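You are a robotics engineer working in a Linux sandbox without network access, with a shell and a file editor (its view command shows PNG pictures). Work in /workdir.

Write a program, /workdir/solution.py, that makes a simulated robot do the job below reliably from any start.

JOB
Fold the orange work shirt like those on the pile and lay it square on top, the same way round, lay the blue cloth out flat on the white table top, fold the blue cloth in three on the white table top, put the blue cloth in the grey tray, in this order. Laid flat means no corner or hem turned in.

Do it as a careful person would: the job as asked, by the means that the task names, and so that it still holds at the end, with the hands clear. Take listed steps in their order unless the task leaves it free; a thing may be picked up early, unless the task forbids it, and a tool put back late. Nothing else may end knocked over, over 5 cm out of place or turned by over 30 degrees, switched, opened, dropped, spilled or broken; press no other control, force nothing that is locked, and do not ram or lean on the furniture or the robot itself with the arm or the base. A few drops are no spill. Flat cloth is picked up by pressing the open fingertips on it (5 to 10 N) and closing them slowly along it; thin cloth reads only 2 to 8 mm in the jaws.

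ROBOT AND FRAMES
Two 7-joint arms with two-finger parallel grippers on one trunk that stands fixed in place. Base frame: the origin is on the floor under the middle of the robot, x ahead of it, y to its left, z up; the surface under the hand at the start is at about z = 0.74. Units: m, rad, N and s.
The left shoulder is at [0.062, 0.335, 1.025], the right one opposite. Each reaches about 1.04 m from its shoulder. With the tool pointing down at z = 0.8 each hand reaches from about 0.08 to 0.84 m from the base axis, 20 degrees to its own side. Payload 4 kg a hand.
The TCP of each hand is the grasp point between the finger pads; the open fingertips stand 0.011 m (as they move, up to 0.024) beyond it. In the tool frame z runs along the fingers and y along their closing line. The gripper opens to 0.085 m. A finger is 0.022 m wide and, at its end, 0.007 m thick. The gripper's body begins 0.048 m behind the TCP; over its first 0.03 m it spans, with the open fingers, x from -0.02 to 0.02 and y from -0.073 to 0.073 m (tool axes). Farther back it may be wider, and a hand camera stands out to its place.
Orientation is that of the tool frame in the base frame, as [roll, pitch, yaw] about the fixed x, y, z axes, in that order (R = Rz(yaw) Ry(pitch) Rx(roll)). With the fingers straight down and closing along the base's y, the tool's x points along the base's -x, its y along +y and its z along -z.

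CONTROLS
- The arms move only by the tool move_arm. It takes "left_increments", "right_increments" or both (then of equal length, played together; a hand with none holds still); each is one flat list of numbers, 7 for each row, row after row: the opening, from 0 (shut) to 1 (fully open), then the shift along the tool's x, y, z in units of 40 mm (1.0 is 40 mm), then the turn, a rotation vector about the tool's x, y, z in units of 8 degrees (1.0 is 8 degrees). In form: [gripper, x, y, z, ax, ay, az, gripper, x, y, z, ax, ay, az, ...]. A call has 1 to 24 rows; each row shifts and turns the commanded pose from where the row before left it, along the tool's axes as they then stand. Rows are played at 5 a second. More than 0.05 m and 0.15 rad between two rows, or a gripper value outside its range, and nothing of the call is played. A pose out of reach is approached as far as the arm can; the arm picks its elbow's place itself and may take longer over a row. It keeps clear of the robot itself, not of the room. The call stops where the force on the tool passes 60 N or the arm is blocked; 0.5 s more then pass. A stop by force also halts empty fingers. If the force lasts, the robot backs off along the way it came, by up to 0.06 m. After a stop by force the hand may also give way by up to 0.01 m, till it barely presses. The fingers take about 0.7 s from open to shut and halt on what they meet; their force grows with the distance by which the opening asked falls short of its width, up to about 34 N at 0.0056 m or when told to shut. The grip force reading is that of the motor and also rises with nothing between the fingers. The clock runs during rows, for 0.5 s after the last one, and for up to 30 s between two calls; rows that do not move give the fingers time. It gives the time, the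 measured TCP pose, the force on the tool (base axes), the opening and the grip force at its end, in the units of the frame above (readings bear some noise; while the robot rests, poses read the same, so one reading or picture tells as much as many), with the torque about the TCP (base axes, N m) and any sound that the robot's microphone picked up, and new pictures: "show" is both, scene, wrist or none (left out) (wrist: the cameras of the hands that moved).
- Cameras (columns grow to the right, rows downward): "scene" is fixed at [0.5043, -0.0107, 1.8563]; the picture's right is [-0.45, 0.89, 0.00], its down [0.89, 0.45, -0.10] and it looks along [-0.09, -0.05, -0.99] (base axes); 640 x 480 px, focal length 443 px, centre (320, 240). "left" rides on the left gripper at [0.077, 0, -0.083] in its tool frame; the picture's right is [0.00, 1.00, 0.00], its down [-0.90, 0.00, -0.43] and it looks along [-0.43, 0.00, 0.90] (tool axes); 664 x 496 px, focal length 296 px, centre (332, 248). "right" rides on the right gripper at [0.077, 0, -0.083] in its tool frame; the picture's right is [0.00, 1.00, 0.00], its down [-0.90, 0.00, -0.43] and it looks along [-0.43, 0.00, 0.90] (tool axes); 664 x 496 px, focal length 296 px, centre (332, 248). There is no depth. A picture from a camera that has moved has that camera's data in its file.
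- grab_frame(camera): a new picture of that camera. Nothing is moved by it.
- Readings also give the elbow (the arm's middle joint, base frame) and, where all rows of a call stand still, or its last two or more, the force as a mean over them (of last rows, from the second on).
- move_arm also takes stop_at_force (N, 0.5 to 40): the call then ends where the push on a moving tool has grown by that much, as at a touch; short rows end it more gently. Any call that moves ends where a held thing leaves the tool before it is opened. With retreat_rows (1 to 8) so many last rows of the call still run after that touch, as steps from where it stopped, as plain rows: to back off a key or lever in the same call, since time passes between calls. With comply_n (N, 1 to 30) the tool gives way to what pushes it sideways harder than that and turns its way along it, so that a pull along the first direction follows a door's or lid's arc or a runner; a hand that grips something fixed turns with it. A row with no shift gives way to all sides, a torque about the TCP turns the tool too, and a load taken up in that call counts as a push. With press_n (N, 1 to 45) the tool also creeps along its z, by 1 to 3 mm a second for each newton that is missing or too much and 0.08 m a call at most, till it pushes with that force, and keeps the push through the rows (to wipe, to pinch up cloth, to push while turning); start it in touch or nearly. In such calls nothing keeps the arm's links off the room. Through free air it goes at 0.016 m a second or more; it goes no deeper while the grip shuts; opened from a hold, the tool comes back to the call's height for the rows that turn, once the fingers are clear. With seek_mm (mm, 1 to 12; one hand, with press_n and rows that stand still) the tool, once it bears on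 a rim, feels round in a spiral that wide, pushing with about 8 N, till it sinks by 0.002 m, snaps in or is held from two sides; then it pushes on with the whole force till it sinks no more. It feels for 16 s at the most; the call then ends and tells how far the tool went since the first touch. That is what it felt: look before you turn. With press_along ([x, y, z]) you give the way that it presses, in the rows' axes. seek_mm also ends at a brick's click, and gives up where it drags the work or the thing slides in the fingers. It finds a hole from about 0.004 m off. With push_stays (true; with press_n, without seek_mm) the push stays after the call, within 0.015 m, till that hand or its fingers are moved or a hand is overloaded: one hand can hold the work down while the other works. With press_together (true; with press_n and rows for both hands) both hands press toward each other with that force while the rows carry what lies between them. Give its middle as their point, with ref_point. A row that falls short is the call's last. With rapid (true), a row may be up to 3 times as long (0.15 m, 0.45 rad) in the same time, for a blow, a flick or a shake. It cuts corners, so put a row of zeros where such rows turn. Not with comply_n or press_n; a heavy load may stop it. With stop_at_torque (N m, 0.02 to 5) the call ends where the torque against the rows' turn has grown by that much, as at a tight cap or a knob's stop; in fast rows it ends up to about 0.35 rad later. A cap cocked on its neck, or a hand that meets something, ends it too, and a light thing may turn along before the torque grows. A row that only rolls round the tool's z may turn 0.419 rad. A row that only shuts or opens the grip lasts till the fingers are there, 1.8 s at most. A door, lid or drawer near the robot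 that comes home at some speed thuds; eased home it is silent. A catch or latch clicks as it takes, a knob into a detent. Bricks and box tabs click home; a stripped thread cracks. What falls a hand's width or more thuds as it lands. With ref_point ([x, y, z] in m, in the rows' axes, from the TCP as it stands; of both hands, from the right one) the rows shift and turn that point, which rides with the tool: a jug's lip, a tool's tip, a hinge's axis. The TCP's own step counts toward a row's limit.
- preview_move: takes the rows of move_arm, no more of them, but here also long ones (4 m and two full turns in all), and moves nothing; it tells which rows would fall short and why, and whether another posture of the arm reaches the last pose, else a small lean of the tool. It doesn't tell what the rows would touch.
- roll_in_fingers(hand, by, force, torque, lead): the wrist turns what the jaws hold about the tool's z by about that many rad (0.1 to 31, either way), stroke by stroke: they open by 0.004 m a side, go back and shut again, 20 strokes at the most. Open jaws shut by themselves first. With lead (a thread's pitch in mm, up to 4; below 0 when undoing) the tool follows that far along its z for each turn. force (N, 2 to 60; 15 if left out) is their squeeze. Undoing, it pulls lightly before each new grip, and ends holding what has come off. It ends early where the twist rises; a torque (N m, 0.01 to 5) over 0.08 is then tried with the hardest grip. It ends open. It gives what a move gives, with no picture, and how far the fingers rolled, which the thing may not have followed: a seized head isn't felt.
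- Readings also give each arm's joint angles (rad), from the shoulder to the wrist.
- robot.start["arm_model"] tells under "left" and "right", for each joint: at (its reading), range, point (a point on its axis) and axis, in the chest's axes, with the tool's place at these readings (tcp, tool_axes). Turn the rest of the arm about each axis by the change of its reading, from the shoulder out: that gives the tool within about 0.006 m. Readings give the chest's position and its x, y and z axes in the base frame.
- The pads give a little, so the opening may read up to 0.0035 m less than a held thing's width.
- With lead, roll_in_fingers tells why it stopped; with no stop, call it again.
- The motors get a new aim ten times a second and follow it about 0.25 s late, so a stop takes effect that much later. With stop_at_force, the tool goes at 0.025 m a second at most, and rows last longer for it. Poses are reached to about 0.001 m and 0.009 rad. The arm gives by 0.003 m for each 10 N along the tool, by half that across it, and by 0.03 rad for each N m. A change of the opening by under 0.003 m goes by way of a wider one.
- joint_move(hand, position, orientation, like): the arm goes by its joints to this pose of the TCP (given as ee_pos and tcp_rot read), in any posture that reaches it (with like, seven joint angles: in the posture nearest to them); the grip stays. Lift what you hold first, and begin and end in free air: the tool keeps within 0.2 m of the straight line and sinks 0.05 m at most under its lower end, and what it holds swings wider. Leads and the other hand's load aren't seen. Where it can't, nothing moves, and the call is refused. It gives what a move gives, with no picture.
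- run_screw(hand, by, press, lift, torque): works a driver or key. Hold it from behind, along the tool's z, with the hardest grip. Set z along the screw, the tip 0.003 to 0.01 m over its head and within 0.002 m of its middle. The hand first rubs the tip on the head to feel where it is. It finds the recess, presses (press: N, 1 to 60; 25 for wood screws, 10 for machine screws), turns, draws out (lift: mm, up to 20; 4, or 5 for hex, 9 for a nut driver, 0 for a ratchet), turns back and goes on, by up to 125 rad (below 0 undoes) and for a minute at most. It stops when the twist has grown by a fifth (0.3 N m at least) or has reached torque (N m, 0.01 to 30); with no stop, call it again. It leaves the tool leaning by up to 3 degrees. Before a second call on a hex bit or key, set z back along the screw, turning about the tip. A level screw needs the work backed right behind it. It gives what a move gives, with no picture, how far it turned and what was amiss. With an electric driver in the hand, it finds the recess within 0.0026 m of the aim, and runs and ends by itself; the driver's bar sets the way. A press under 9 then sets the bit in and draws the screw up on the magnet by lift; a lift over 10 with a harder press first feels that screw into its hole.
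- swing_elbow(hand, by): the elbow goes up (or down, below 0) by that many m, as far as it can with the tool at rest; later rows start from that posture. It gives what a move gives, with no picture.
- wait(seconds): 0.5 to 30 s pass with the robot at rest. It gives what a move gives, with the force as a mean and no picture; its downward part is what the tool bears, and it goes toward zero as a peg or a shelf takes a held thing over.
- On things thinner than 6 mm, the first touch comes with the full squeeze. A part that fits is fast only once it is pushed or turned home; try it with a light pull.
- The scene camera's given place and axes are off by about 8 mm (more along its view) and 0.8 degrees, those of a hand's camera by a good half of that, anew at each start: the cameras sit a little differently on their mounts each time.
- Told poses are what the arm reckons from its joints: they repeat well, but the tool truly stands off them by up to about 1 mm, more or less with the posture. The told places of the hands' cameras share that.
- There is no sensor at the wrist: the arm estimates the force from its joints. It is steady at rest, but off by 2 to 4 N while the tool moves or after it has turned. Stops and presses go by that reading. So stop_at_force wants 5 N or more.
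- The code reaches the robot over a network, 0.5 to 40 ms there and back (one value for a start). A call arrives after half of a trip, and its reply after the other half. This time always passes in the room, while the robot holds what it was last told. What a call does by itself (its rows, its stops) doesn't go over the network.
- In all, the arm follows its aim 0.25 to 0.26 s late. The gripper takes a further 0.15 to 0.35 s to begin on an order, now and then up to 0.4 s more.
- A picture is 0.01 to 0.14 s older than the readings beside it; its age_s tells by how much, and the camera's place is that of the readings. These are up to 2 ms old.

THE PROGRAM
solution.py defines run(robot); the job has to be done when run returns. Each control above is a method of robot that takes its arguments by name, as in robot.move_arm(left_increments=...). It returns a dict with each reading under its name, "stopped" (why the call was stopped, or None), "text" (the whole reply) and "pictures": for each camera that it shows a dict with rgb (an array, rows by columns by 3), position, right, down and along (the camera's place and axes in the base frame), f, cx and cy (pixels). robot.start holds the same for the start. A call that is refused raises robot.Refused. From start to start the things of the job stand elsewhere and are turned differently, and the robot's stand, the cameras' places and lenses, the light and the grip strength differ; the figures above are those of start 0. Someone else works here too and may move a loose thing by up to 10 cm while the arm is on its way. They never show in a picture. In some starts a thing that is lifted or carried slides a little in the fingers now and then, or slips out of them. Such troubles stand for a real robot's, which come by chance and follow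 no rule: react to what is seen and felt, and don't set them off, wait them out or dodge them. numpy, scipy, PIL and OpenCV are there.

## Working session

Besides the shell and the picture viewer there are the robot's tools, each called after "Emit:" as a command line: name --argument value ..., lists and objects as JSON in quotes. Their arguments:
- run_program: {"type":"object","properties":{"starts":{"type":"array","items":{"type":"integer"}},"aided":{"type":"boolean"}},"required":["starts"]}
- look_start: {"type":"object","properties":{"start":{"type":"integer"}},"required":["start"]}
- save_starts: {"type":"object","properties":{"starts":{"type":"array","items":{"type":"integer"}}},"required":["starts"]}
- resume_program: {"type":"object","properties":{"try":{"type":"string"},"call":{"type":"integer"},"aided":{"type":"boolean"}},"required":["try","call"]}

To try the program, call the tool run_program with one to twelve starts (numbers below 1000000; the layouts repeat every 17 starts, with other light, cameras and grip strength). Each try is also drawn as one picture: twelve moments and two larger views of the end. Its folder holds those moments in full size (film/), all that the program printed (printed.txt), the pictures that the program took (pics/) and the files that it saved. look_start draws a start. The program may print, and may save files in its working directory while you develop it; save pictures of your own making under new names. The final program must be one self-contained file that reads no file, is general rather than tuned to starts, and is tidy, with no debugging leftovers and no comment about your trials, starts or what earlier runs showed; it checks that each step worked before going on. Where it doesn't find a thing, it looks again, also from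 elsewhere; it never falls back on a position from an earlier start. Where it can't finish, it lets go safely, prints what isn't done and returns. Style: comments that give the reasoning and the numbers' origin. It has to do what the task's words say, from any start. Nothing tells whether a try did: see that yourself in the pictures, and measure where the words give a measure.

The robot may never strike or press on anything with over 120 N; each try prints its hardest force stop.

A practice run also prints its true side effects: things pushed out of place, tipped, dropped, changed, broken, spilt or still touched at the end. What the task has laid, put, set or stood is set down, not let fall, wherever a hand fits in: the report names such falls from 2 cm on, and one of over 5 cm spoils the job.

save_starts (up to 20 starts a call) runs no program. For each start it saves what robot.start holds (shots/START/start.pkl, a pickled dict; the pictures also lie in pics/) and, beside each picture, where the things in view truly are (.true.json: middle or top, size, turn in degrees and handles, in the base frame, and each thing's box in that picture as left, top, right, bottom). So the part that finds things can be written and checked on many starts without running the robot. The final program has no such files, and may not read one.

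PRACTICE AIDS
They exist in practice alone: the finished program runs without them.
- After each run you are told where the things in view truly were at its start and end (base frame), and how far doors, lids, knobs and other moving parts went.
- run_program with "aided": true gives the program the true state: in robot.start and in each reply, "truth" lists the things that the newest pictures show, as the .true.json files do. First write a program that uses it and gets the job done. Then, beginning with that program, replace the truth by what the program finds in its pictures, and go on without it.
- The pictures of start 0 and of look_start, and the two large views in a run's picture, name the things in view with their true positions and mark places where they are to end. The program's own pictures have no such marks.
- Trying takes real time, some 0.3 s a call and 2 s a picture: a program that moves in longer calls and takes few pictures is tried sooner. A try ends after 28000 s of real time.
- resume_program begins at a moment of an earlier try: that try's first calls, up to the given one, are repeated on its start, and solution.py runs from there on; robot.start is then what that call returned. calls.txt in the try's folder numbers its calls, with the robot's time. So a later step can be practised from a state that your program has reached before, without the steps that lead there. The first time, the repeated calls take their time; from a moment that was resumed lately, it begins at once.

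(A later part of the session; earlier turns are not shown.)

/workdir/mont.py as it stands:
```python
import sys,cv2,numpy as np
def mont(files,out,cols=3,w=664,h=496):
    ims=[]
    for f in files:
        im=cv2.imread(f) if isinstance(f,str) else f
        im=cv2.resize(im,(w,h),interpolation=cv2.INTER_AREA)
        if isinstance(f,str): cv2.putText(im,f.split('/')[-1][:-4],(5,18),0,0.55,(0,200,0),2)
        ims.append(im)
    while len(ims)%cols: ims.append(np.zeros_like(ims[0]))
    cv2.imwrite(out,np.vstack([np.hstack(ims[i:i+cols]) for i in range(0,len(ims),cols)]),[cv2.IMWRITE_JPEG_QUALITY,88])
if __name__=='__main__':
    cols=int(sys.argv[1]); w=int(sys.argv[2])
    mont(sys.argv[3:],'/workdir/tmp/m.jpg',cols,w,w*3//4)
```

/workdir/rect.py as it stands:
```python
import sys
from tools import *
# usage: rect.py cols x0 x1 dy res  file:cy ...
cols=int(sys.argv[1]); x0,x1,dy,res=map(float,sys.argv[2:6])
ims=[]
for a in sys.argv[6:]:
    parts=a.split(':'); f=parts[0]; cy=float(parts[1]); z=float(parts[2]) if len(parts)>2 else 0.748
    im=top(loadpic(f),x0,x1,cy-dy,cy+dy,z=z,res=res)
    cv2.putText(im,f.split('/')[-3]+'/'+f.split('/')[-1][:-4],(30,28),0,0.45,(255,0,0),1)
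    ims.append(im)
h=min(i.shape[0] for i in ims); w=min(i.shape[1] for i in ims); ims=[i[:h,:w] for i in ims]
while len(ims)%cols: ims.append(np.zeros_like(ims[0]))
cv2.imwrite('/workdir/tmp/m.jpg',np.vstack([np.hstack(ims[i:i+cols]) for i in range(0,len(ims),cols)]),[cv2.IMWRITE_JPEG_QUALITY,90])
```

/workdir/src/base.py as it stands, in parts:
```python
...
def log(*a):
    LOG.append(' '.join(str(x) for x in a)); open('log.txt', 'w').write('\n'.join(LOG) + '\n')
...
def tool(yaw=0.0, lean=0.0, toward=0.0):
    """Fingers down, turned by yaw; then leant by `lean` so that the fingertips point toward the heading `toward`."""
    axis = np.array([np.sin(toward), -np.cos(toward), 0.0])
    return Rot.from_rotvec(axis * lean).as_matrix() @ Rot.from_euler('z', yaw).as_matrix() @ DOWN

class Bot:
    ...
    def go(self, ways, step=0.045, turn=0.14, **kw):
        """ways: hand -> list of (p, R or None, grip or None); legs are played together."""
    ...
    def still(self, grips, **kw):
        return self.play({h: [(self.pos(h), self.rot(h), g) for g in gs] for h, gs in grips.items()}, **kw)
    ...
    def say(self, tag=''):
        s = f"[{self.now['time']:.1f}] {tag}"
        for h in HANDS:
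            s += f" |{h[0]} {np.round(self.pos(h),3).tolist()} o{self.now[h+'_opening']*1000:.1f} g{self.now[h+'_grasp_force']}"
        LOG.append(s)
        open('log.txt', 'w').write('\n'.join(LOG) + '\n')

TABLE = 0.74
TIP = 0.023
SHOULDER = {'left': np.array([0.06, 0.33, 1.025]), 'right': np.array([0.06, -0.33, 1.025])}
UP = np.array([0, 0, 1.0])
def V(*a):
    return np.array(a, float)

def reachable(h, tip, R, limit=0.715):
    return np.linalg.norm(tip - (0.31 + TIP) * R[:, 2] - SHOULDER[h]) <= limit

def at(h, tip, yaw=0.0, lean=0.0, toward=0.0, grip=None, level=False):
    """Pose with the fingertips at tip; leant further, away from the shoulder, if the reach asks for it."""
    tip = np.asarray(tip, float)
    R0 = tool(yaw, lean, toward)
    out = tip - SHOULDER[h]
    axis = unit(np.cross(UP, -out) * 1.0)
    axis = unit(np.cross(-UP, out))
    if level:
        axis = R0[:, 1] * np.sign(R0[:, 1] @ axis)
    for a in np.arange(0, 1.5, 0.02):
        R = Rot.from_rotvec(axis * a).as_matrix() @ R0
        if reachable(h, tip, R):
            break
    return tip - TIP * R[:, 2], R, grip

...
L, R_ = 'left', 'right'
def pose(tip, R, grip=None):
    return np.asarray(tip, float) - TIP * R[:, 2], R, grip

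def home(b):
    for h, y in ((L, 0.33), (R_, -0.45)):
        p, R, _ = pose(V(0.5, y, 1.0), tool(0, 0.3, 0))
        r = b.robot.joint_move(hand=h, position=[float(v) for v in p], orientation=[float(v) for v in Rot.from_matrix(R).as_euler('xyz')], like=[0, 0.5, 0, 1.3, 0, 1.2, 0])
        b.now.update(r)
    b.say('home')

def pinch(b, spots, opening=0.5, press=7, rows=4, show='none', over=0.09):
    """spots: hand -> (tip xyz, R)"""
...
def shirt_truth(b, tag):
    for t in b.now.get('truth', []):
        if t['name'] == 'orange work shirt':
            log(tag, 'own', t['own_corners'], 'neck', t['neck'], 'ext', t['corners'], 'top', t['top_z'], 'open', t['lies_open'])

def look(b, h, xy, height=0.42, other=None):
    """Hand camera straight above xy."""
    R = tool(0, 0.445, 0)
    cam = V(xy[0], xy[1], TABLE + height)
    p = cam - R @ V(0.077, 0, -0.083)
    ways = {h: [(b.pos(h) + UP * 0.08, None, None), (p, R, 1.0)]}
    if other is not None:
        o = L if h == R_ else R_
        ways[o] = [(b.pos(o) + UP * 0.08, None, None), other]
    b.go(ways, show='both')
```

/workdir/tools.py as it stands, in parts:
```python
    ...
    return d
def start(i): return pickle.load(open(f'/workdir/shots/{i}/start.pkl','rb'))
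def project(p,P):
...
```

```bash
cd /workdir; python3 - <<'EOF'
s=open('src/base.py').read()
s=s.replace("""    for a in np.arange(0, 1.5, 0.02):
        R = Rot.from_rotvec(axis * a).as_matrix() @ R0
        if reachable(h, tip, R):
            break
""","""    span = lambda R: np.linalg.norm(tip - (0.31 + TIP) * R[:, 2] - SHOULDER[h])
    sign = -1 if span(R0) < 0.28 else 1
    for a in np.arange(0, 1.5, 0.02):
        R = Rot.from_rotvec(axis * a * sign).as_matrix() @ R0
        if 0.28 <= span(R) <= 0.715:
            break
""")
s=s.replace("def look(b, h, xy, height=0.42, other=None):","def look(b, h, xy, height=0.42, other=None, show='both'):").replace("    b.go(ways, show='both')","    b.go(ways, show=show)")
open('src/base.py','w').write(s)
import pickle
sig={}
for i in range(17):
    d=pickle.load(open(f'shots/{i}/start.pkl','rb')); sig[i]=d['left_ee_pos'][:2]+d['right_ee_pos'][:2]
open('src/sig.py','w').write('SIG = %r\ndef layout(robot):\n    v = np.array(robot.start["left_ee_pos"][:2] + robot.start["right_ee_pos"][:2])\n    return min(SIG, key=lambda k: np.abs(v - SIG[k]).sum())\n'%sig)
EOF
cat > src/e4.py <<'EOF'
Z = TABLE; Y = V(0, 1, 0); H = np.pi / 2
def side_fold(b, hem, sh, n, RL, RR, path, show='none', opening=0.5):
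    pinch(b, {L: (hem, RL), R_: (sh, RR)}, show=show, opening=opening)
    for leg in path:
        b.go({L: [pose(hem + n * s + UP * z, RL) for s, z in leg], R_: [pose(sh + n * s + UP * z, RR) for s, z in leg]}, step=0.03, show=show)
        b.say('leg')
    b.still({L: [0.35], R_: [0.35]})

def half(b, x, yl, yr, lift, opening, xf, extra=0.03):
    pinch(b, {L: (V(x, yl, Z), tool(-H, 0.6, -H)), R_: (V(x, yr, Z), tool(-H))}, opening=opening, show='wrist')
    def seq(ws, **kw):
        b.go({L: [at(L, V(a, yl, Z + z), -H, 0.6, -H) for a, z in ws], R_: [at(R_, V(a, yr, Z + z), -H) for a, z in ws]}, **kw); b.say('seq')
    top = xf + lift + extra
    seq([(x + 0.3 * (top - x), lift * 0.55), (top, lift)], step=0.03, show='scene')
    seq([(top - 0.04, lift - 0.02), (xf + 0.05, 0.05), (xf, 0.022)], step=0.03)
    b.still({L: [0.4], R_: [0.4]})

def run(robot):
    b = Bot(robot)
    T = {t['name']: t for t in robot.start['truth']}
    sh = T['orange work shirt']; hx = sh['own_corners'][0][0]; cy = sh['neck'][1]
    k = layout(robot)
    order, d, lift, tr = {0: ('P1', .07, .36, ('y', .09)), 6: ('P1', .09, .36, ('y', .14)), 7: ('P1', .05, .36, ('x', .09)), 13: ('P1', .07, .29, ('hang', 0)),
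          16: ('P1', .09, .29, ('y', .06)), 3: ('P2', 0, .36, ('y', .09)), 4: ('P3', .07, .36, ('y', .09)), 9: ('P1', .08, .32, ('collar', 0))}[k]
    log(k, order, d, lift, tr)
    t0 = time.time()
    park = pose(V(0.45, 0.3, 1.0), tool(-0.7, 0.3, -0.7))
    home(b)
    RL = tool(-H, 0.7, -H); RR = tool(0, 0.9, 0)
    shift = 0.10; c = cy + shift; xf = hx + 0.0
    left_path = [[(0.03, 0.08), (0.14, 0.24)], [(0.12, 0.20), (-0.05, 0.03), (-shift + 0.01, 0.012)]]
    right_path = [[(0.07, 0.08), (0.22, 0.24)], [(0.2, 0.20), (0.04, 0.04), (0.005, 0.012)]]
    if order in ('P1', 'P3'):
        side_fold(b, V(hx + 0.025, cy + 0.143, Z), V(hx + 0.625, cy + 0.143, Z), -Y, RL, RR, left_path)
    if order == 'P1':
        side_fold(b, V(hx + 0.025, c - 0.143, Z), V(hx + 0.625, c - 0.143, Z), Y, RL, RR, right_path)
        half(b, hx + 0.32, c + 0.143 - d, c - 0.143 + d, lift, 0.7, xf)
    elif order == 'P3':
        half(b, hx + 0.32, c + 0.143 - d, c - 0.2, lift, 0.7, xf)
    else:
        half(b, hx + 0.32, cy + 0.2, cy - 0.2, lift, 0.5, xf)
    look(b, R_, (hx + 0.15, c - 0.1), other=park); shirt_truth(b, 'half')
    RS = tool(0, 0.2, 0)
    if order == 'P2':
        side_fold(b, V(xf + 0.02, cy + 0.143, Z), V(xf + 0.29, cy + 0.143, Z), -Y, RL, RS, left_path, opening=0.7)
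    if order != 'P1':
        side_fold(b, V(xf + 0.02, c - 0.143, Z), V(xf + 0.29, c - 0.143, Z), Y, RL, RS, right_path, opening=0.7)
        look(b, R_, (hx + 0.15, c - 0.1), other=park); shirt_truth(b, 'sides')
    px, py = hx + 0.159, cy - 0.436
    if tr[0] in 'xy':
        R = tool(0 if tr[0] == 'y' else -H)
        y0 = c - 0.143 + (0.012 if tr[0] == 'y' else 0.02)
        p0 = V(xf + 0.155, y0, Z)
        pinch(b, {R_: (p0, R)}, opening=0.8, show='wrist')
        y1 = py + y0 - c
        b.go({R_: [pose(V(p0[0], y0 - 0.02, Z + tr[1]), R), pose(V(px - 0.01, py + 0.1, Z + tr[1]), R)]}, step=0.025, show='both'); b.say('mid')
        b.go({R_: [pose(V(px - 0.01, y1 + 0.06, Z + tr[1]), R), pose(V(px - 0.01, y1, Z + 0.052), R)]}, step=0.025, show='wrist'); b.say('end')
    elif tr[0] == 'hang':
        pinch(b, {R_: (V(xf + 0.005, c, Z), tool(-H))}, opening=0.8, show='wrist')
        b.go({R_: [at(R_, V(xf + 0.2, c, Z + 0.25), -H), at(R_, V(xf + 0.35, c, Z + 0.44), -H), at(R_, V(px + 0.23, py, Z + 0.44), -H)]}, step=0.035, show='both'); b.say('mid')
        b.go({R_: [at(R_, V(px + 0.18, py, Z + 0.38), -H), at(R_, V(px - 0.13, py, Z + 0.09), -H), at(R_, V(px - 0.17, py, Z + 0.055), -H)]}, step=0.03, show='wrist'); b.say('end')
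    else:
        pinch(b, {R_: (V(xf + 0.29, c, Z), tool(-H))}, opening=0.8, show='wrist')
        b.go({R_: [at(R_, V(xf + 0.15, c, Z + 0.2), -H), at(R_, V(xf + 0.12, c, Z + 0.40), -H), at(R_, V(px - 0.19, py, Z + 0.40), -H)]}, step=0.035, show='both'); b.say('mid')
        b.go({R_: [at(R_, V(px - 0.17, py, Z + 0.33), -H), at(R_, V(px + 0.09, py, Z + 0.09), -H), at(R_, V(px + 0.125, py, Z + 0.055), -H)]}, step=0.03, show='wrist'); b.say('end')
    b.still({R_: [0.5]})
    look(b, R_, (hx + 0.05, py), show='both'); shirt_truth(b, 'pile')
    log('real', time.time() - t0)
EOF
cat src/base.py src/sig.py src/e4.py > solution.py
```

```text
(no output)
```

Emit:
run_program --starts '[0,6,7,13,16,3,4,9]' --aided true

```text
start 0: the program ran to its end; ended at 116 s after 27 calls; force stops 0; side effects: none; picture: runs/006_start0/film.png
truly, at the start (base frame, m): orange work shirt middle [0.645, -0.35, 0.742], its own corners (two of the hem, then the upper outer ends) [[0.278, -0.101, 0.742], [0.278, -0.599, 0.742], [0.827, -0.712, 0.741], [0.827, 0.012, 0.741]], the middle of its top edge [0.959, -0.35, 0.742], 100% lying open; blue cloth middle [0.419, 0.057, 0.753], its own corners [[0.337, 0.132, 0.742], [0.384, 0.055, 0.741], [0.396, -0.066, 0.741], [0.552, 0.037, 0.741]], 43% lying open; white table top top [0.63, -0.35, 0.74], turned -90.0 degrees; wash tray top [0.561, 0.265, 0.744], turned 2.0 degrees; grey tray middle [0.561, 0.265, 0.757], turned 2.0 degrees
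truly, at the end (base frame, m): orange work shirt middle [0.435, -0.705, 0.781], its own corners (two of the hem, then the upper outer ends) [[0.455, -0.37, 0.75], [0.306, -0.604, 0.742], [0.483, -0.774, 0.78], [0.543, -0.645, 0.741]], the middle of its top edge [0.561, -0.715, 0.782], 36% lying open; blue cloth middle [0.419, 0.057, 0.753], its own corners [[0.337, 0.132, 0.742], [0.384, 0.055, 0.741], [0.396, -0.066, 0.741], [0.552, 0.037, 0.741]], 43% lying open; white table top top [0.63, -0.35, 0.74], turned -90.0 degrees; wash tray top [0.561, 0.265, 0.744], turned 2.0 degrees; grey tray middle [0.561, 0.265, 0.757], turned 2.0 degrees; folded orange work shirt middle [0.435, -0.803, 0.769], turned -90.0 degrees; folded orange work shirt middle [0.454, -0.797, 0.749], turned -92.0 degrees

start 6: the program ran to its end; ended at 120 s after 27 calls; force stops 0; side effects: none; picture: runs/006_start6/film.png
truly, at the start (base frame, m): orange work shirt middle [0.645, -0.35, 0.742], its own corners (two of the hem, then the upper outer ends) [[0.278, -0.101, 0.742], [0.278, -0.599, 0.742], [0.827, -0.712, 0.741], [0.827, 0.012, 0.741]], the middle of its top edge [0.959, -0.35, 0.742], 100% lying open; blue cloth middle [0.419, 0.057, 0.753], its own corners [[0.337, 0.132, 0.742], [0.384, 0.055, 0.741], [0.396, -0.066, 0.741], [0.552, 0.037, 0.741]], 43% lying open; white table top top [0.63, -0.35, 0.74], turned -90.0 degrees; wash tray top [0.715, 0.128, 0.744], turned -5.0 degrees; grey tray middle [0.715, 0.128, 0.757], turned -5.0 degrees
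truly, at the end (base frame, m): orange work shirt middle [0.414, -0.724, 0.786], its own corners (two of the hem, then the upper outer ends) [[0.475, -0.559, 0.741], [0.301, -0.634, 0.772], [0.505, -0.897, 0.78], [0.494, -0.579, 0.755]], the middle of its top edge [0.537, -0.755, 0.781], 31% lying open; blue cloth middle [0.419, 0.057, 0.753], its own corners [[0.337, 0.132, 0.742], [0.384, 0.055, 0.741], [0.396, -0.066, 0.741], [0.552, 0.037, 0.741]], 43% lying open; white table top top [0.63, -0.35, 0.74], turned -90.0 degrees; wash tray top [0.715, 0.128, 0.744], turned -5.0 degrees; folded orange work shirt middle [0.437, -0.786, 0.769], turned -89.0 degrees; folded orange work shirt middle [0.455, -0.793, 0.749], turned -91.0 degrees; grey tray middle [0.715, 0.128, 0.757], turned -5.0 degrees

start 7: the program ran to its end; ended at 104 s after 27 calls; force stops 0; side effects: none; picture: runs/006_start7/film.png
truly, at the start (base frame, m): orange work shirt middle [0.645, -0.35, 0.742], its own corners (two of the hem, then the upper outer ends) [[0.278, -0.101, 0.742], [0.278, -0.599, 0.742], [0.827, -0.712, 0.741], [0.827, 0.012, 0.741]], the middle of its top edge [0.959, -0.35, 0.742], 100% lying open; blue cloth middle [0.419, 0.057, 0.753], its own corners [[0.337, 0.132, 0.742], [0.384, 0.055, 0.741], [0.396, -0.066, 0.741], [0.552, 0.037, 0.741]], 43% lying open; white table top top [0.63, -0.35, 0.74], turned -90.0 degrees; wash tray top [0.695, 0.262, 0.744], turned 43.0 degrees; grey tray middle [0.695, 0.262, 0.757], turned 43.0 degrees
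truly, at the end (base frame, m): orange work shirt middle [0.421, -0.695, 0.781], its own corners (two of the hem, then the upper outer ends) [[0.474, -0.437, 0.742], [0.303, -0.578, 0.742], [0.437, -0.899, 0.793], [0.519, -0.513, 0.741]], the middle of its top edge [0.49, -0.726, 0.788], 30% lying open; blue cloth middle [0.419, 0.057, 0.753], its own corners [[0.337, 0.132, 0.742], [0.384, 0.055, 0.741], [0.396, -0.066, 0.741], [0.552, 0.037, 0.741]], 43% lying open; white table top top [0.63, -0.35, 0.74], turned -90.0 degrees; wash tray top [0.695, 0.262, 0.744], turned 43.0 degrees; folded orange work shirt middle [0.437, -0.786, 0.769], turned -89.0 degrees; folded orange work shirt middle [0.455, -0.793, 0.749], turned -91.0 degrees; grey tray middle [0.695, 0.262, 0.757], turned 43.0 degrees

start 13: the program ran to its end; ended at 113 s after 28 calls; force stops 0; side effects: none; picture: runs/006_start13/film.png
truly, at the start (base frame, m): orange work shirt middle [0.595, -0.35, 0.742], its own corners (two of the hem, then the upper outer ends) [[0.228, -0.101, 0.742], [0.228, -0.599, 0.742], [0.777, -0.712, 0.741], [0.777, 0.012, 0.741]], the middle of its top edge [0.909, -0.35, 0.742], 100% lying open; blue cloth middle [0.369, 0.057, 0.753], its own corners [[0.287, 0.132, 0.742], [0.334, 0.055, 0.741], [0.346, -0.066, 0.741], [0.502, 0.037, 0.741]], 43% lying open; white table top top [0.58, -0.35, 0.74], turned -90.0 degrees; wash tray top [0.71, 0.276, 0.744], turned 180.0 degrees
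truly, at the end (base frame, m): orange work shirt middle [0.357, -0.234, 0.754], its own corners (two of the hem, then the upper outer ends) [[0.452, -0.056, 0.755], [0.162, -0.188, 0.7], [0.403, -0.322, 0.741], [0.472, -0.236, 0.741]], the middle of its top edge [0.564, -0.241, 0.742], 36% lying open; blue cloth middle [0.369, 0.057, 0.753], its own corners [[0.287, 0.132, 0.742], [0.334, 0.055, 0.741], [0.344, -0.066, 0.741], [0.502, 0.037, 0.741]], 43% lying open; white table top top [0.58, -0.35, 0.74], turned -90.0 degrees; wash tray top [0.71, 0.276, 0.744], turned 180.0 degrees; folded orange work shirt middle [0.387, -0.786, 0.769], turned -89.0 degrees; folded orange work shirt middle [0.405, -0.793, 0.749], turned -91.0 degrees; grey tray middle [0.71, 0.276, 0.757], turned 180.0 degrees

start 16: the program ran to its end; ended at 107 s after 27 calls; force stops 0; side effects: none; picture: runs/006_start16/film.png
truly, at the start (base frame, m): orange work shirt middle [0.595, -0.35, 0.742], its own corners (two of the hem, then the upper outer ends) [[0.228, -0.101, 0.742], [0.228, -0.599, 0.742], [0.777, -0.712, 0.741], [0.777, 0.012, 0.741]], the middle of its top edge [0.909, -0.35, 0.742], 100% lying open; blue cloth middle [0.369, 0.057, 0.753], its own corners [[0.287, 0.132, 0.742], [0.334, 0.055, 0.741], [0.346, -0.066, 0.741], [0.502, 0.037, 0.741]], 43% lying open; white table top top [0.58, -0.35, 0.74], turned -90.0 degrees; wash tray top [0.561, 0.213, 0.744], turned 97.0 degrees; grey tray middle [0.561, 0.213, 0.757], turned 97.0 degrees; folded orange work shirt middle [0.387, -0.786, 0.769], turned -89.0 degrees; folded orange work shirt middle [0.405, -0.793, 0.749], turned -91.0 degrees
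truly, at the end (base frame, m): orange work shirt middle [0.369, -0.773, 0.795], its own corners (two of the hem, then the upper outer ends) [[0.445, -0.639, 0.742], [0.449, -0.837, 0.781], [0.45, -0.818, 0.8], [0.461, -0.711, 0.785]], the middle of its top edge [0.508, -0.791, 0.781], 25% lying open; blue cloth middle [0.369, 0.057, 0.753], its own corners [[0.287, 0.132, 0.742], [0.334, 0.055, 0.741], [0.346, -0.066, 0.741], [0.502, 0.037, 0.741]], 43% lying open; white table top top [0.58, -0.35, 0.74], turned -90.0 degrees; wash tray top [0.561, 0.213, 0.744], turned 97.0 degrees; grey tray middle [0.561, 0.213, 0.757], turned 97.0 degrees; folded orange work shirt middle [0.387, -0.796, 0.769], turned -88.0 degrees; folded orange work shirt middle [0.405, -0.795, 0.749], turned -91.0 degrees

start 3: the program ran to its end; ended at 103 s after 28 calls; force stops 0; side effects: none; picture: runs/006_start3/film.png
truly, at the start (base frame, m): orange work shirt middle [0.645, -0.3, 0.742], its own corners (two of the hem, then the upper outer ends) [[0.278, -0.051, 0.742], [0.278, -0.549, 0.742], [0.827, -0.662, 0.741], [0.827, 0.062, 0.741]], the middle of its top edge [0.959, -0.3, 0.742], 100% lying open; blue cloth middle [0.419, 0.107, 0.753], its own corners [[0.337, 0.182, 0.742], [0.384, 0.105, 0.741], [0.396, -0.016, 0.741], [0.552, 0.087, 0.741]], 43% lying open; white table top top [0.63, -0.3, 0.74], turned -90.0 degrees; wash tray top [0.714, 0.315, 0.744], turned 138.0 degrees; grey tray middle [0.714, 0.315, 0.757], turned 138.0 degrees
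truly, at the end (base frame, m): orange work shirt middle [0.417, -0.716, 0.785], its own corners (two of the hem, then the upper outer ends) [[0.535, -0.568, 0.742], [0.51, -0.806, 0.797], [0.467, -0.777, 0.782], [0.466, -0.449, 0.741]], the middle of its top edge [0.596, -0.765, 0.782], 36% lying open; blue cloth middle [0.419, 0.107, 0.753], its own corners [[0.337, 0.182, 0.742], [0.384, 0.105, 0.741], [0.396, -0.016, 0.741], [0.552, 0.087, 0.741]], 43% lying open; white table top top [0.63, -0.3, 0.74], turned -90.0 degrees; wash tray top [0.714, 0.315, 0.744], turned 138.0 degrees; folded orange work shirt middle [0.437, -0.736, 0.769], turned -89.0 degrees; folded orange work shirt middle [0.455, -0.743, 0.749], turned -91.0 degrees; grey tray middle [0.714, 0.315, 0.757], turned 138.0 degrees

start 4: the program ran to its end; ended at 109 s after 28 calls; force stops 0; side effects: none; picture: runs/006_start4/film.png
truly, at the start (base frame, m): orange work shirt middle [0.645, -0.3, 0.742], its own corners (two of the hem, then the upper outer ends) [[0.278, -0.051, 0.742], [0.278, -0.549, 0.742], [0.827, -0.662, 0.741], [0.827, 0.062, 0.741]], the middle of its top edge [0.959, -0.3, 0.742], 100% lying open; blue cloth middle [0.419, 0.107, 0.753], its own corners [[0.337, 0.182, 0.742], [0.384, 0.105, 0.741], [0.396, -0.016, 0.741], [0.552, 0.087, 0.741]], 43% lying open; white table top top [0.63, -0.3, 0.74], turned -90.0 degrees; wash tray top [0.692, 0.263, 0.744], turned 170.0 degrees; grey tray middle [0.692, 0.263, 0.757], turned 170.0 degrees
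truly, at the end (base frame, m): orange work shirt middle [0.401, -0.653, 0.785], its own corners (two of the hem, then the upper outer ends) [[0.417, -0.362, 0.744], [0.326, -0.587, 0.741], [0.431, -0.713, 0.798], [0.471, -0.448, 0.75]], the middle of its top edge [0.557, -0.744, 0.781], 28% lying open; blue cloth middle [0.419, 0.107, 0.753], its own corners [[0.337, 0.182, 0.742], [0.384, 0.105, 0.741], [0.396, -0.016, 0.741], [0.552, 0.087, 0.741]], 43% lying open; white table top top [0.63, -0.3, 0.74], turned -90.0 degrees; wash tray top [0.692, 0.263, 0.744], turned 170.0 degrees; folded orange work shirt middle [0.437, -0.736, 0.769], turned -89.0 degrees; folded orange work shirt middle [0.455, -0.743, 0.749], turned -91.0 degrees; grey tray middle [0.692, 0.263, 0.757], turned 170.0 degrees

start 9: the program ran to its end; ended at 105 s after 28 calls; force stops 0; side effects: none; picture: runs/006_start9/film.png
truly, at the start (base frame, m): orange work shirt middle [0.645, -0.3, 0.742], its own corners (two of the hem, then the upper outer ends) [[0.278, -0.051, 0.742], [0.278, -0.549, 0.742], [0.827, -0.662, 0.741], [0.827, 0.062, 0.741]], the middle of its top edge [0.959, -0.3, 0.742], 100% lying open; blue cloth middle [0.419, 0.107, 0.753], its own corners [[0.337, 0.182, 0.742], [0.384, 0.105, 0.741], [0.396, -0.016, 0.741], [0.552, 0.087, 0.741]], 43% lying open; white table top top [0.63, -0.3, 0.74], turned -90.0 degrees; wash tray top [0.661, 0.291, 0.744], turned -87.0 degrees; grey tray middle [0.661, 0.291, 0.757], turned -87.0 degrees; folded orange work shirt middle [0.437, -0.736, 0.769], turned -89.0 degrees; folded orange work shirt middle [0.455, -0.743, 0.749], turned -91.0 degrees
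truly, at the end (base frame, m): orange work shirt middle [0.364, -0.736, 0.77], its own corners (two of the hem, then the upper outer ends) [[0.373, -0.546, 0.756], [0.223, -0.671, 0.516], [0.289, -0.735, 0.798], [0.513, -0.789, 0.788]], the middle of its top edge [0.449, -0.765, 0.789], 28% lying open; blue cloth middle [0.419, 0.107, 0.753], its own corners [[0.337, 0.182, 0.742], [0.384, 0.105, 0.741], [0.397, -0.016, 0.741], [0.552, 0.087, 0.741]], 43% lying open; white table top top [0.63, -0.3, 0.74], turned -90.0 degrees; wash tray top [0.661, 0.291, 0.744], turned -87.0 degrees; folded orange work shirt middle [0.437, -0.736, 0.769], turned -89.0 degrees; folded orange work shirt middle [0.455, -0.743, 0.749], turned -91.0 degrees; grey tray middle [0.661, 0.291, 0.757], turned -87.0 degrees
```

```bash
cd /workdir; for d in runs/006*; do echo $d; grep -E "^[0-9]|SHORT|^half|^sides|^pile|real" $d/log.txt | sed 's/ext .* top/top/' | cut -c1-230; grep pinched $d/log.txt | tail -3 | sed 's/\[[0-9., -]*\]//g' | tr '\n' ' '; echo; ls $d/pics/*right.png | xargs -n1 basename | tr '\n' ' '; echo; done
```

```text
runs/006_start0
0 P1 0.07 0.36 ('y', 0.09)
SHORT 0.009 None ["left joints allow a turn about the tool's z of: [3.491, -4.538]", "right joints allow a turn about the tool's z of: [3.491, -4.189]"] [0.175, 0.506, -0.991, 1.89, 0.138, 0.358, 0.478] [0.408, 0.86, 0.319, 1.117,
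half own [[0.567, -0.083, 0.742], [0.267, -0.184, 0.741], [0.559, -0.377, 0.741], [0.624, -0.317, 0.743]] neck [0.666, -0.391, 0.752] top 0.804 open 0.34
pile own [[0.455, -0.37, 0.75], [0.306, -0.604, 0.742], [0.483, -0.774, 0.78], [0.543, -0.645, 0.741]] neck [0.561, -0.715, 0.782] top 0.834 open 0.36
real 1083.1758387088776
 pinched |l  o7.3 g8.7 |r  o60.5 g2.1  pinched |l  o7.3 g7.9 |r  o7.3 g8.9  pinched |l  o34.1 g0.1 |r  o4.4 g34.0 
000_right.png 026_right.png 032_right.png 034_right.png 036_right.png 037_right.png 039_right.png 
runs/006_start13
13 P1 0.07 0.29 ('hang', 0)
SHORT 0.01 None ["left joints allow a turn about the tool's z of: [3.491, -4.189]", "right joints allow a turn about the tool's z of: [2.269, -4.014]"] [0.873, 0.63, -0.496, 1.482, 0.094, 0.435, 0.309] [-0.087, 0.702, -0.089, 1.42
SHORT 0.01 None ["left joints allow a turn about the tool's z of: [3.665, -4.538]", "right joints allow a turn about the tool's z of: [3.665, -4.363]"] [0.286, 0.405, -0.923, 1.977, 0.024, 0.293, 0.489] [0.475, 0.754, 0.361, 1.36,
half own [[0.452, -0.056, 0.755], [0.162, -0.188, 0.7], [0.403, -0.322, 0.741], [0.472, -0.236, 0.741]] neck [0.564, -0.241, 0.742] top 0.794 open 0.36
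SHORT 0.086 None ['right hand out of reach, approached as far as the arm can: row 13 (row 13: joint 4 at its end (1 is at the shoulder); short by 0.043 m and 0.0 rad)', "right joints allow a turn about the tool's z of: [0.698, -6.
pile own [[0.452, -0.056, 0.755], [0.162, -0.188, 0.7], [0.403, -0.322, 0.741], [0.472, -0.236, 0.741]] neck [0.564, -0.241, 0.742] top 0.794 open 0.36
real 1016.0749404430389
 pinched |l  o8.3 g23.6 |r  o59.8 g0.6  pinched |l  o8.3 g23.4 |r  o7.9 g6.2  pinched |l  o33.8 g0.0 |r  o68.0 g0.1 
000_right.png 025_right.png 030_right.png 033_right.png 034_right.png 035_right.png 036_right.png 039_right.png 
runs/006_start16
16 P1 0.09 0.29 ('y', 0.06)
half own [[0.394, -0.14, 0.741], [0.409, -0.334, 0.741], [0.453, -0.293, 0.752], [0.447, -0.218, 0.75]] neck [0.534, -0.268, 0.752] top 0.787 open 0.29
pile own [[0.445, -0.639, 0.742], [0.449, -0.837, 0.781], [0.45, -0.818, 0.8], [0.461, -0.711, 0.785]] neck [0.508, -0.791, 0.781] top 0.832 open 0.25
real 990.1986134052277
 pinched |l  o7.3 g3.7 |r  o59.5 g0.0  pinched |l  o7.3 g3.9 |r  o6.0 g4.1  pinched |l  o34.5 g0.2 |r  o10.0 g20.4 
000_right.png 026_right.png 031_right.png 033_right.png 035_right.png 036_right.png 038_right.png 
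runs/006_start3
3 P2 0 0.36 ('y', 0.09)
SHORT 0.008 None ["left joints allow a turn about the tool's z of: [2.094, -4.189]", "right joints allow a turn about the tool's z of: [1.92, -4.363]"] [0.197, 0.976, -0.929, 0.469, 0.26, 1.422, 0.979] [-0.204, 0.759, 0.286, 0.501
half own [[0.538, -0.052, 0.742], [0.522, -0.525, 0.742], [0.49, -0.531, 0.741], [0.5, -0.048, 0.741]] neck [0.625, -0.295, 0.742] top 0.765 open 0.54
sides own [[0.51, -0.166, 0.742], [0.539, -0.274, 0.742], [0.497, -0.238, 0.742], [0.436, -0.189, 0.746]] neck [0.605, -0.2, 0.742] top 0.802 open 0.32
pile own [[0.535, -0.568, 0.742], [0.51, -0.806, 0.797], [0.467, -0.777, 0.782], [0.466, -0.449, 0.741]] neck [0.596, -0.765, 0.782] top 0.83 open 0.36
real 1101.9871501922607
 pinched |l  o5.9 g26.3 |r  o59.6 g0.1  pinched |l  o5.9 g26.2 |r  o6.8 g4.4  pinched |l  o29.9 g0.1 |r  o11.2 g33.0 
000_right.png 008_right.png 013_right.png 032_right.png 034_right.png 036_right.png 037_right.png 039_right.png 
runs/006_start4
4 P3 0.07 0.36 ('y', 0.09)
SHORT 0.008 None ["left joints allow a turn about the tool's z of: [3.491, -4.363]", "right joints allow a turn about the tool's z of: [3.491, -4.014]"] [0.661, 0.606, -0.609, 1.553, 0.056, 0.443, 0.454] [0.049, 0.806, -0.005, 1.1
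half own [[0.518, -0.069, 0.742], [0.495, -0.446, 0.741], [0.496, -0.415, 0.748], [0.504, -0.138, 0.749]] neck [0.609, -0.203, 0.742] top 0.79 open 0.42
sides own [[0.51, -0.087, 0.742], [0.251, -0.214, 0.742], [0.454, -0.2, 0.741], [0.474, -0.161, 0.749]] neck [0.591, -0.236, 0.742] top 0.79 open 0.3
pile own [[0.417, -0.362, 0.744], [0.326, -0.587, 0.741], [0.431, -0.713, 0.798], [0.471, -0.448, 0.75]] neck [0.557, -0.744, 0.781] top 0.84 open 0.28
real 998.2581725120544
 pinched |l  o7.9 g7.2 |r  o59.3 g0.1  pinched |l  o7.9 g7.0 |r  o6.7 g4.4  pinched |l  o29.5 g0.0 |r  o6.5 g18.4 
000_right.png 016_right.png 022_right.png 032_right.png 034_right.png 036_right.png 037_right.png 039_right.png 
runs/006_start6
6 P1 0.09 0.36 ('y', 0.14)
SHORT 0.009 None ["left joints allow a turn about the tool's z of: [3.316, -4.189]", "right joints allow a turn about the tool's z of: [2.443, -3.84]"] [0.737, 0.709, -0.63, 1.389, 0.216, 0.511, 0.305] [-0.072, 0.805, -0.08, 1.22,
SHORT 0.009 None ["left joints allow a turn about the tool's z of: [3.491, -4.538]", "right joints allow a turn about the tool's z of: [3.491, -4.014]"] [0.195, 0.499, -0.969, 1.883, 0.12, 0.365, 0.49] [0.391, 0.86, 0.295, 1.11, 0
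half own [[0.469, -0.174, 0.741], [0.267, -0.185, 0.745], [0.575, -0.352, 0.741], [0.482, -0.194, 0.752]] neck [0.588, -0.266, 0.742] top 0.794 open 0.3
pile own [[0.475, -0.559, 0.741], [0.301, -0.634, 0.772], [0.505, -0.897, 0.78], [0.494, -0.579, 0.755]] neck [0.537, -0.755, 0.781] top 0.848 open 0.31
real 1108.5851271152496
 pinched |l  o8.9 g26.0 |r  o60.0 g0.1  pinched |l  o8.9 g25.6 |r  o6.7 g6.8  pinched |l  o34.1 g0.1 |r  o7.9 g19.2 
000_right.png 026_right.png 032_right.png 034_right.png 036_right.png 037_right.png 039_right.png 
runs/006_start7
7 P1 0.05 0.36 ('x', 0.09)
half own [[0.474, -0.147, 0.742], [0.278, -0.131, 0.741], [0.486, -0.382, 0.741], [0.507, -0.194, 0.744]] neck [0.61, -0.247, 0.742] top 0.792 open 0.35
pile own [[0.474, -0.437, 0.742], [0.303, -0.578, 0.742], [0.437, -0.899, 0.793], [0.519, -0.513, 0.741]] neck [0.49, -0.726, 0.788] top 0.836 open 0.3
real 1094.4754784107208
 pinched |l  o8.4 g38.9 |r  o60.0 g0.8  pinched |l  o8.4 g39.1 |r  o7.2 g11.7  pinched |l  o34.5 g0.1 |r  o6.3 g30.7 
000_right.png 025_right.png 031_right.png 033_right.png 035_right.png 036_right.png 038_right.png 
runs/006_start9
9 P1 0.08 0.32 ('collar', 0)
SHORT 0.012 None ["left joints allow a turn about the tool's z of: [3.491, -4.363]", "right joints allow a turn about the tool's z of: [3.316, -4.014]"] [0.644, 0.607, -0.632, 1.569, 0.075, 0.428, 0.442] [0.075, 0.808, 0.033, 1.20
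SHORT 0.014 None ["left joints allow a turn about the tool's z of: [3.491, -4.538]", "right joints allow a turn about the tool's z of: [3.142, -4.189]"] [-0.035, 0.468, -1.108, 1.993, 0.026, 0.354, 0.644] [0.501, 0.906, 0.375, 1.0
half own [[0.575, -0.045, 0.747], [0.22, -0.144, 0.737], [0.548, -0.237, 0.745], [0.624, -0.269, 0.741]] neck [0.644, -0.334, 0.742] top 0.809 open 0.34
pile own [[0.373, -0.546, 0.756], [0.223, -0.671, 0.516], [0.289, -0.735, 0.798], [0.513, -0.789, 0.788]] neck [0.449, -0.765, 0.789] top 0.851 open 0.28
real 933.8703837394714
 pinched |l  o6.3 g19.4 |r  o59.8 g0.9  pinched |l  o6.3 g19.3 |r  o5.3 g17.5  pinched |l  o34.3 g0.1 |r  o7.3 g16.0 
000_right.png 025_right.png 031_right.png 033_right.png 035_right.png 036_right.png 037_right.png 040_right.png 
```

```bash
cd /workdir; R=runs/006_start; python3 rect.py 4 0.15 0.75 0.3 0.0015 ${R}0/pics/032_right.png:-0.25 ${R}6/pics/032_right.png:-0.25 ${R}7/pics/031_right.png:-0.25 ${R}13/pics/030_right.png:-0.25 ${R}16/pics/031_right.png:-0.25 ${R}9/pics/031_right.png:-0.2 ${R}3/pics/032_right.png:-0.2  ${R}4/pics/032_right.png:-0.2 ${R}0/pics/039_right.png:-0.7:0.79 ${R}16/pics/038_right.png:-0.75:0.79 ${R}3/pics/039_right.png:-0.7:0.79 ${R}3/pics/013_right.png:-0.3
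```

```text
(no output)
```

View /workdir/tmp/m.jpg

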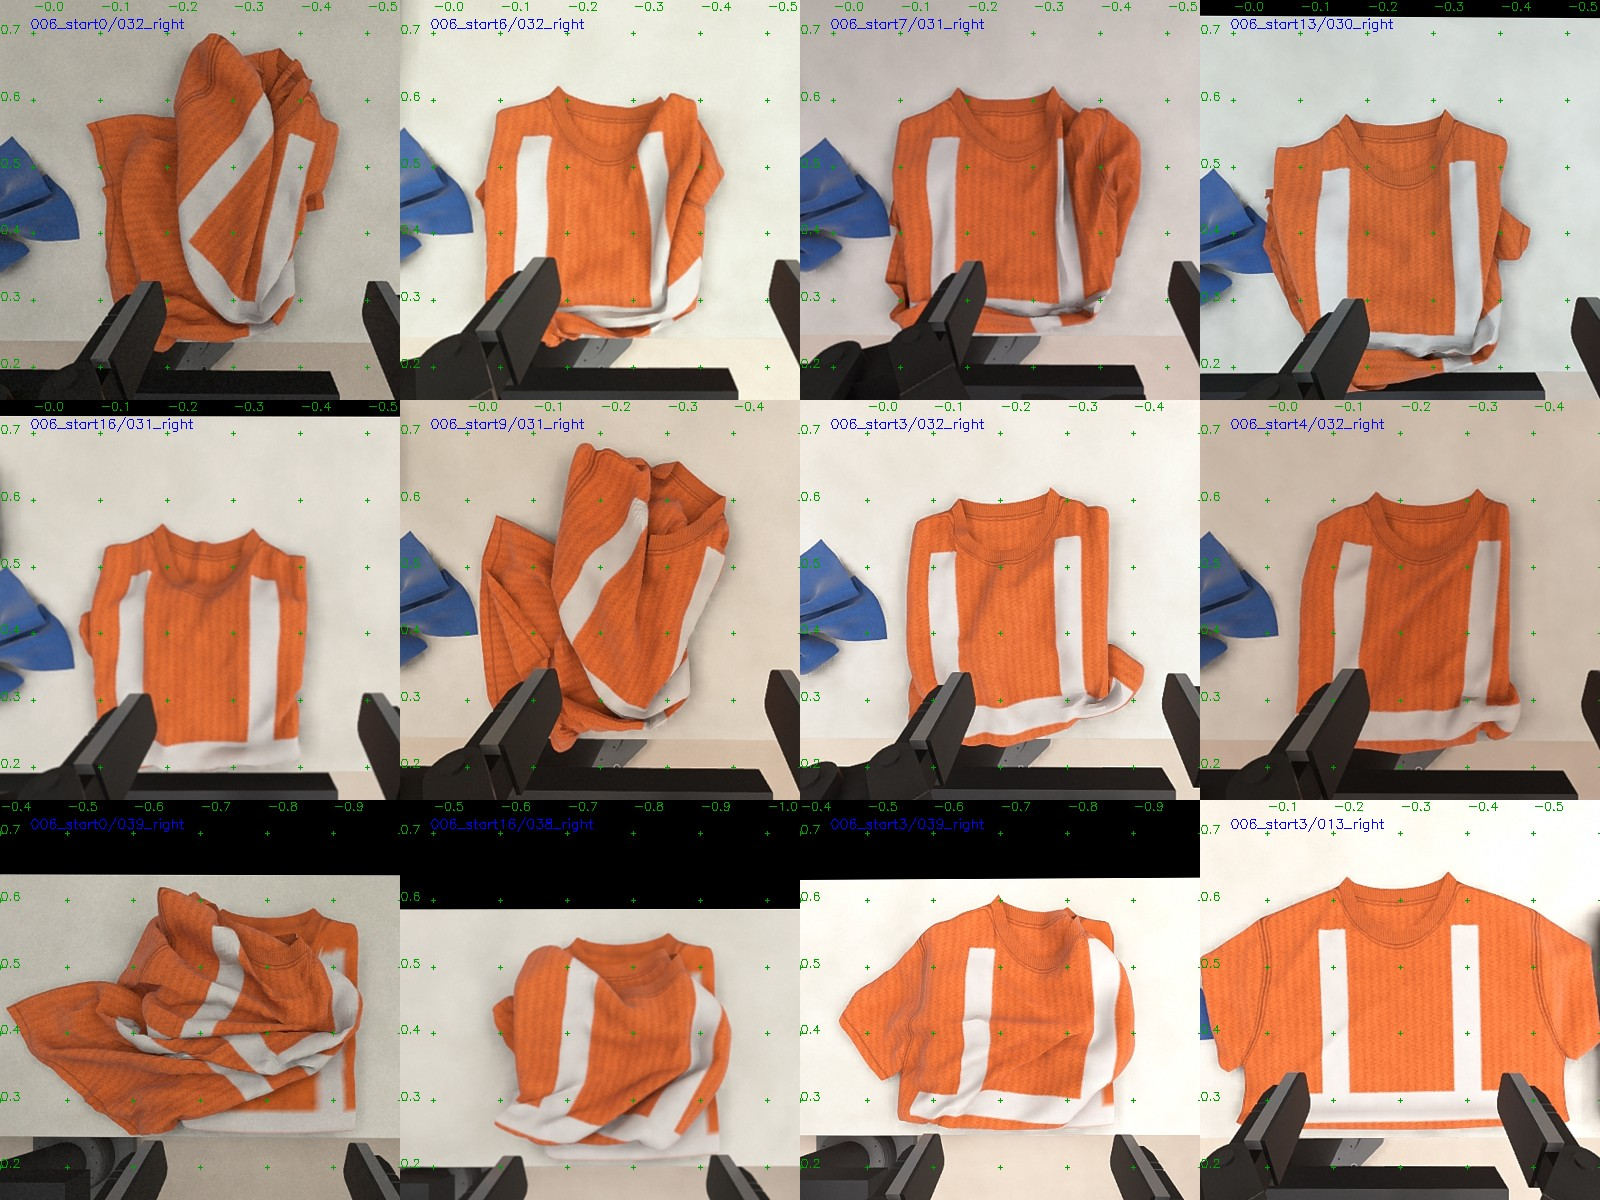

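```bash
cd /workdir; for s in 0 9 6 7 16; do echo "start $s"; grep -E "pinched|leg|seq" runs/006_start$s/log.txt | head -12 | sed 's/\[[0-9., -]*,[0-9., -]*\]//g; s/  / /g' | tr '\n' ';'; echo; done; R=runs/006_start; f(){ ls $R$1/pics/*scene.png | sed -n 2p; }; python3 mont.py 3 520 $(f 0) $(f 9) $(f 6) $(f 7) $(f 16) ${R}0/pics/026_right.png
```

```text
start 0
[28.5] pinched |l o4.4 g10.5 |r o42.9 g0.2;[36.4] pinched |l o4.4 g10.9 |r o4.4 g10.5;[38.9] leg |l o4.4 g10.2 |r o4.0 g9.8;[42.0] leg |l o4.4 g10.5 |r o4.0 g9.8;[54.5] pinched |l o4.0 g13.3 |r o41.1 g0.0;[62.2] pinched |l o4.0 g13.5 |r o4.4 g10.5;[65.2] leg |l o3.5 g13.9 |r o4.4 g10.4;[68.1] leg |l o3.5 g13.1 |r o4.4 g11.5;[78.2] pinched |l o7.3 g8.7 |r o60.5 g2.1;[86.3] pinched |l o7.3 g7.9 |r o7.3 g8.9;[89.5] seq |l o6.8 g7.2 |r o6.8 g7.0;[93.6] seq |l o6.8 g7.3 |r o6.8 g6.5;
start 9
[28.6] pinched |l o3.2 g5.7 |r o42.3 g0.0;[32.6] pinched |l o3.5 g6.0 |r o3.5 g25.0;[35.1] leg |l o3.2 g5.5 |r o3.5 g24.8;[38.2] leg |l o3.2 g4.8 |r o3.5 g24.5;[46.3] pinched |l o3.2 g25.5 |r o42.3 g0.0;[50.0] pinched |l o3.2 g24.8 |r o3.8 g24.9;[53.1] leg |l o3.2 g24.8 |r o3.8 g24.8;[56.0] leg |l o3.2 g24.6 |r o3.5 g24.3;[64.9] pinched |l o6.3 g19.4 |r o59.8 g0.9;[69.4] pinched |l o6.3 g19.3 |r o5.3 g17.5;[72.2] seq |l o6.3 g18.7 |r o4.9 g16.0;[76.1] seq |l o6.3 g19.3 |r o5.3 g16.2;
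start 6
[28.9] pinched |l o3.1 g9.9 |r o42.7 g0.0;[36.6] pinched |l o3.1 g9.8 |r o4.8 g8.1;[39.2] leg |l o2.9 g10.0 |r o4.1 g6.7;[42.3] leg |l o2.9 g9.2 |r o4.3 g7.5;[54.5] pinched |l o4.3 g7.1 |r o42.5 g0.0;[62.5] pinched |l o4.3 g6.4 |r o4.1 g4.9;[66.1] leg |l o4.1 g6.8 |r o3.6 g4.3;[69.8] leg |l o4.3 g6.7 |r o4.1 g5.7;[80.3] pinched |l o8.9 g26.0 |r o60.0 g0.1;[88.8] pinched |l o8.9 g25.6 |r o6.7 g6.8;[92.1] seq |l o7.9 g25.6 |r o6.0 g5.6;[96.3] seq |l o7.9 g25.7 |r o6.5 g5.6;
start 7
[21.8] pinched |l o2.7 g28.2 |r o42.9 g0.2;[25.5] pinched |l o2.7 g28.6 |r o3.6 g39.3;[28.1] leg |l o2.4 g27.9 |r o3.3 g38.9;[31.2] leg |l o2.4 g27.5 |r o3.6 g38.6;[39.2] pinched |l o4.5 g30.1 |r o42.3 g0.0;[47.2] pinched |l o3.9 g30.5 |r o3.6 g13.3;[50.2] leg |l o3.9 g30.5 |r o3.3 g13.7;[53.1] leg |l o3.9 g30.2 |r o3.6 g14.3;[62.9] pinched |l o8.4 g38.9 |r o60.0 g0.8;[71.5] pinched |l o8.4 g39.1 |r o7.2 g11.7;[74.7] seq |l o8.1 g38.3 |r o6.0 g6.0;[78.9] seq |l o8.4 g38.3 |r o6.3 g6.9;
start 16
[29.2] pinched |l o2.5 g11.8 |r o42.8 g0.1;[33.0] pinched |l o2.5 g11.7 |r o4.5 g21.8;[35.5] leg |l o2.5 g11.0 |r o4.5 g21.9;[38.6] leg |l o2.5 g10.9 |r o4.0 g22.0;[45.9] pinched |l o4.5 g21.2 |r o42.8 g0.1;[50.0] pinched |l o4.5 g21.7 |r o3.5 g21.3;[53.0] leg |l o4.0 g21.8 |r o3.2 g21.8;[56.0] leg |l o4.0 g21.2 |r o3.2 g21.4;[70.0] pinched |l o7.3 g3.7 |r o59.5 g0.0;[78.5] pinched |l o7.3 g3.9 |r o6.0 g4.1;[81.3] seq |l o4.5 g21.9 |r o5.5 g3.2;[84.9] seq |l o4.5 g21.2 |r o5.5 g3.9;
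```

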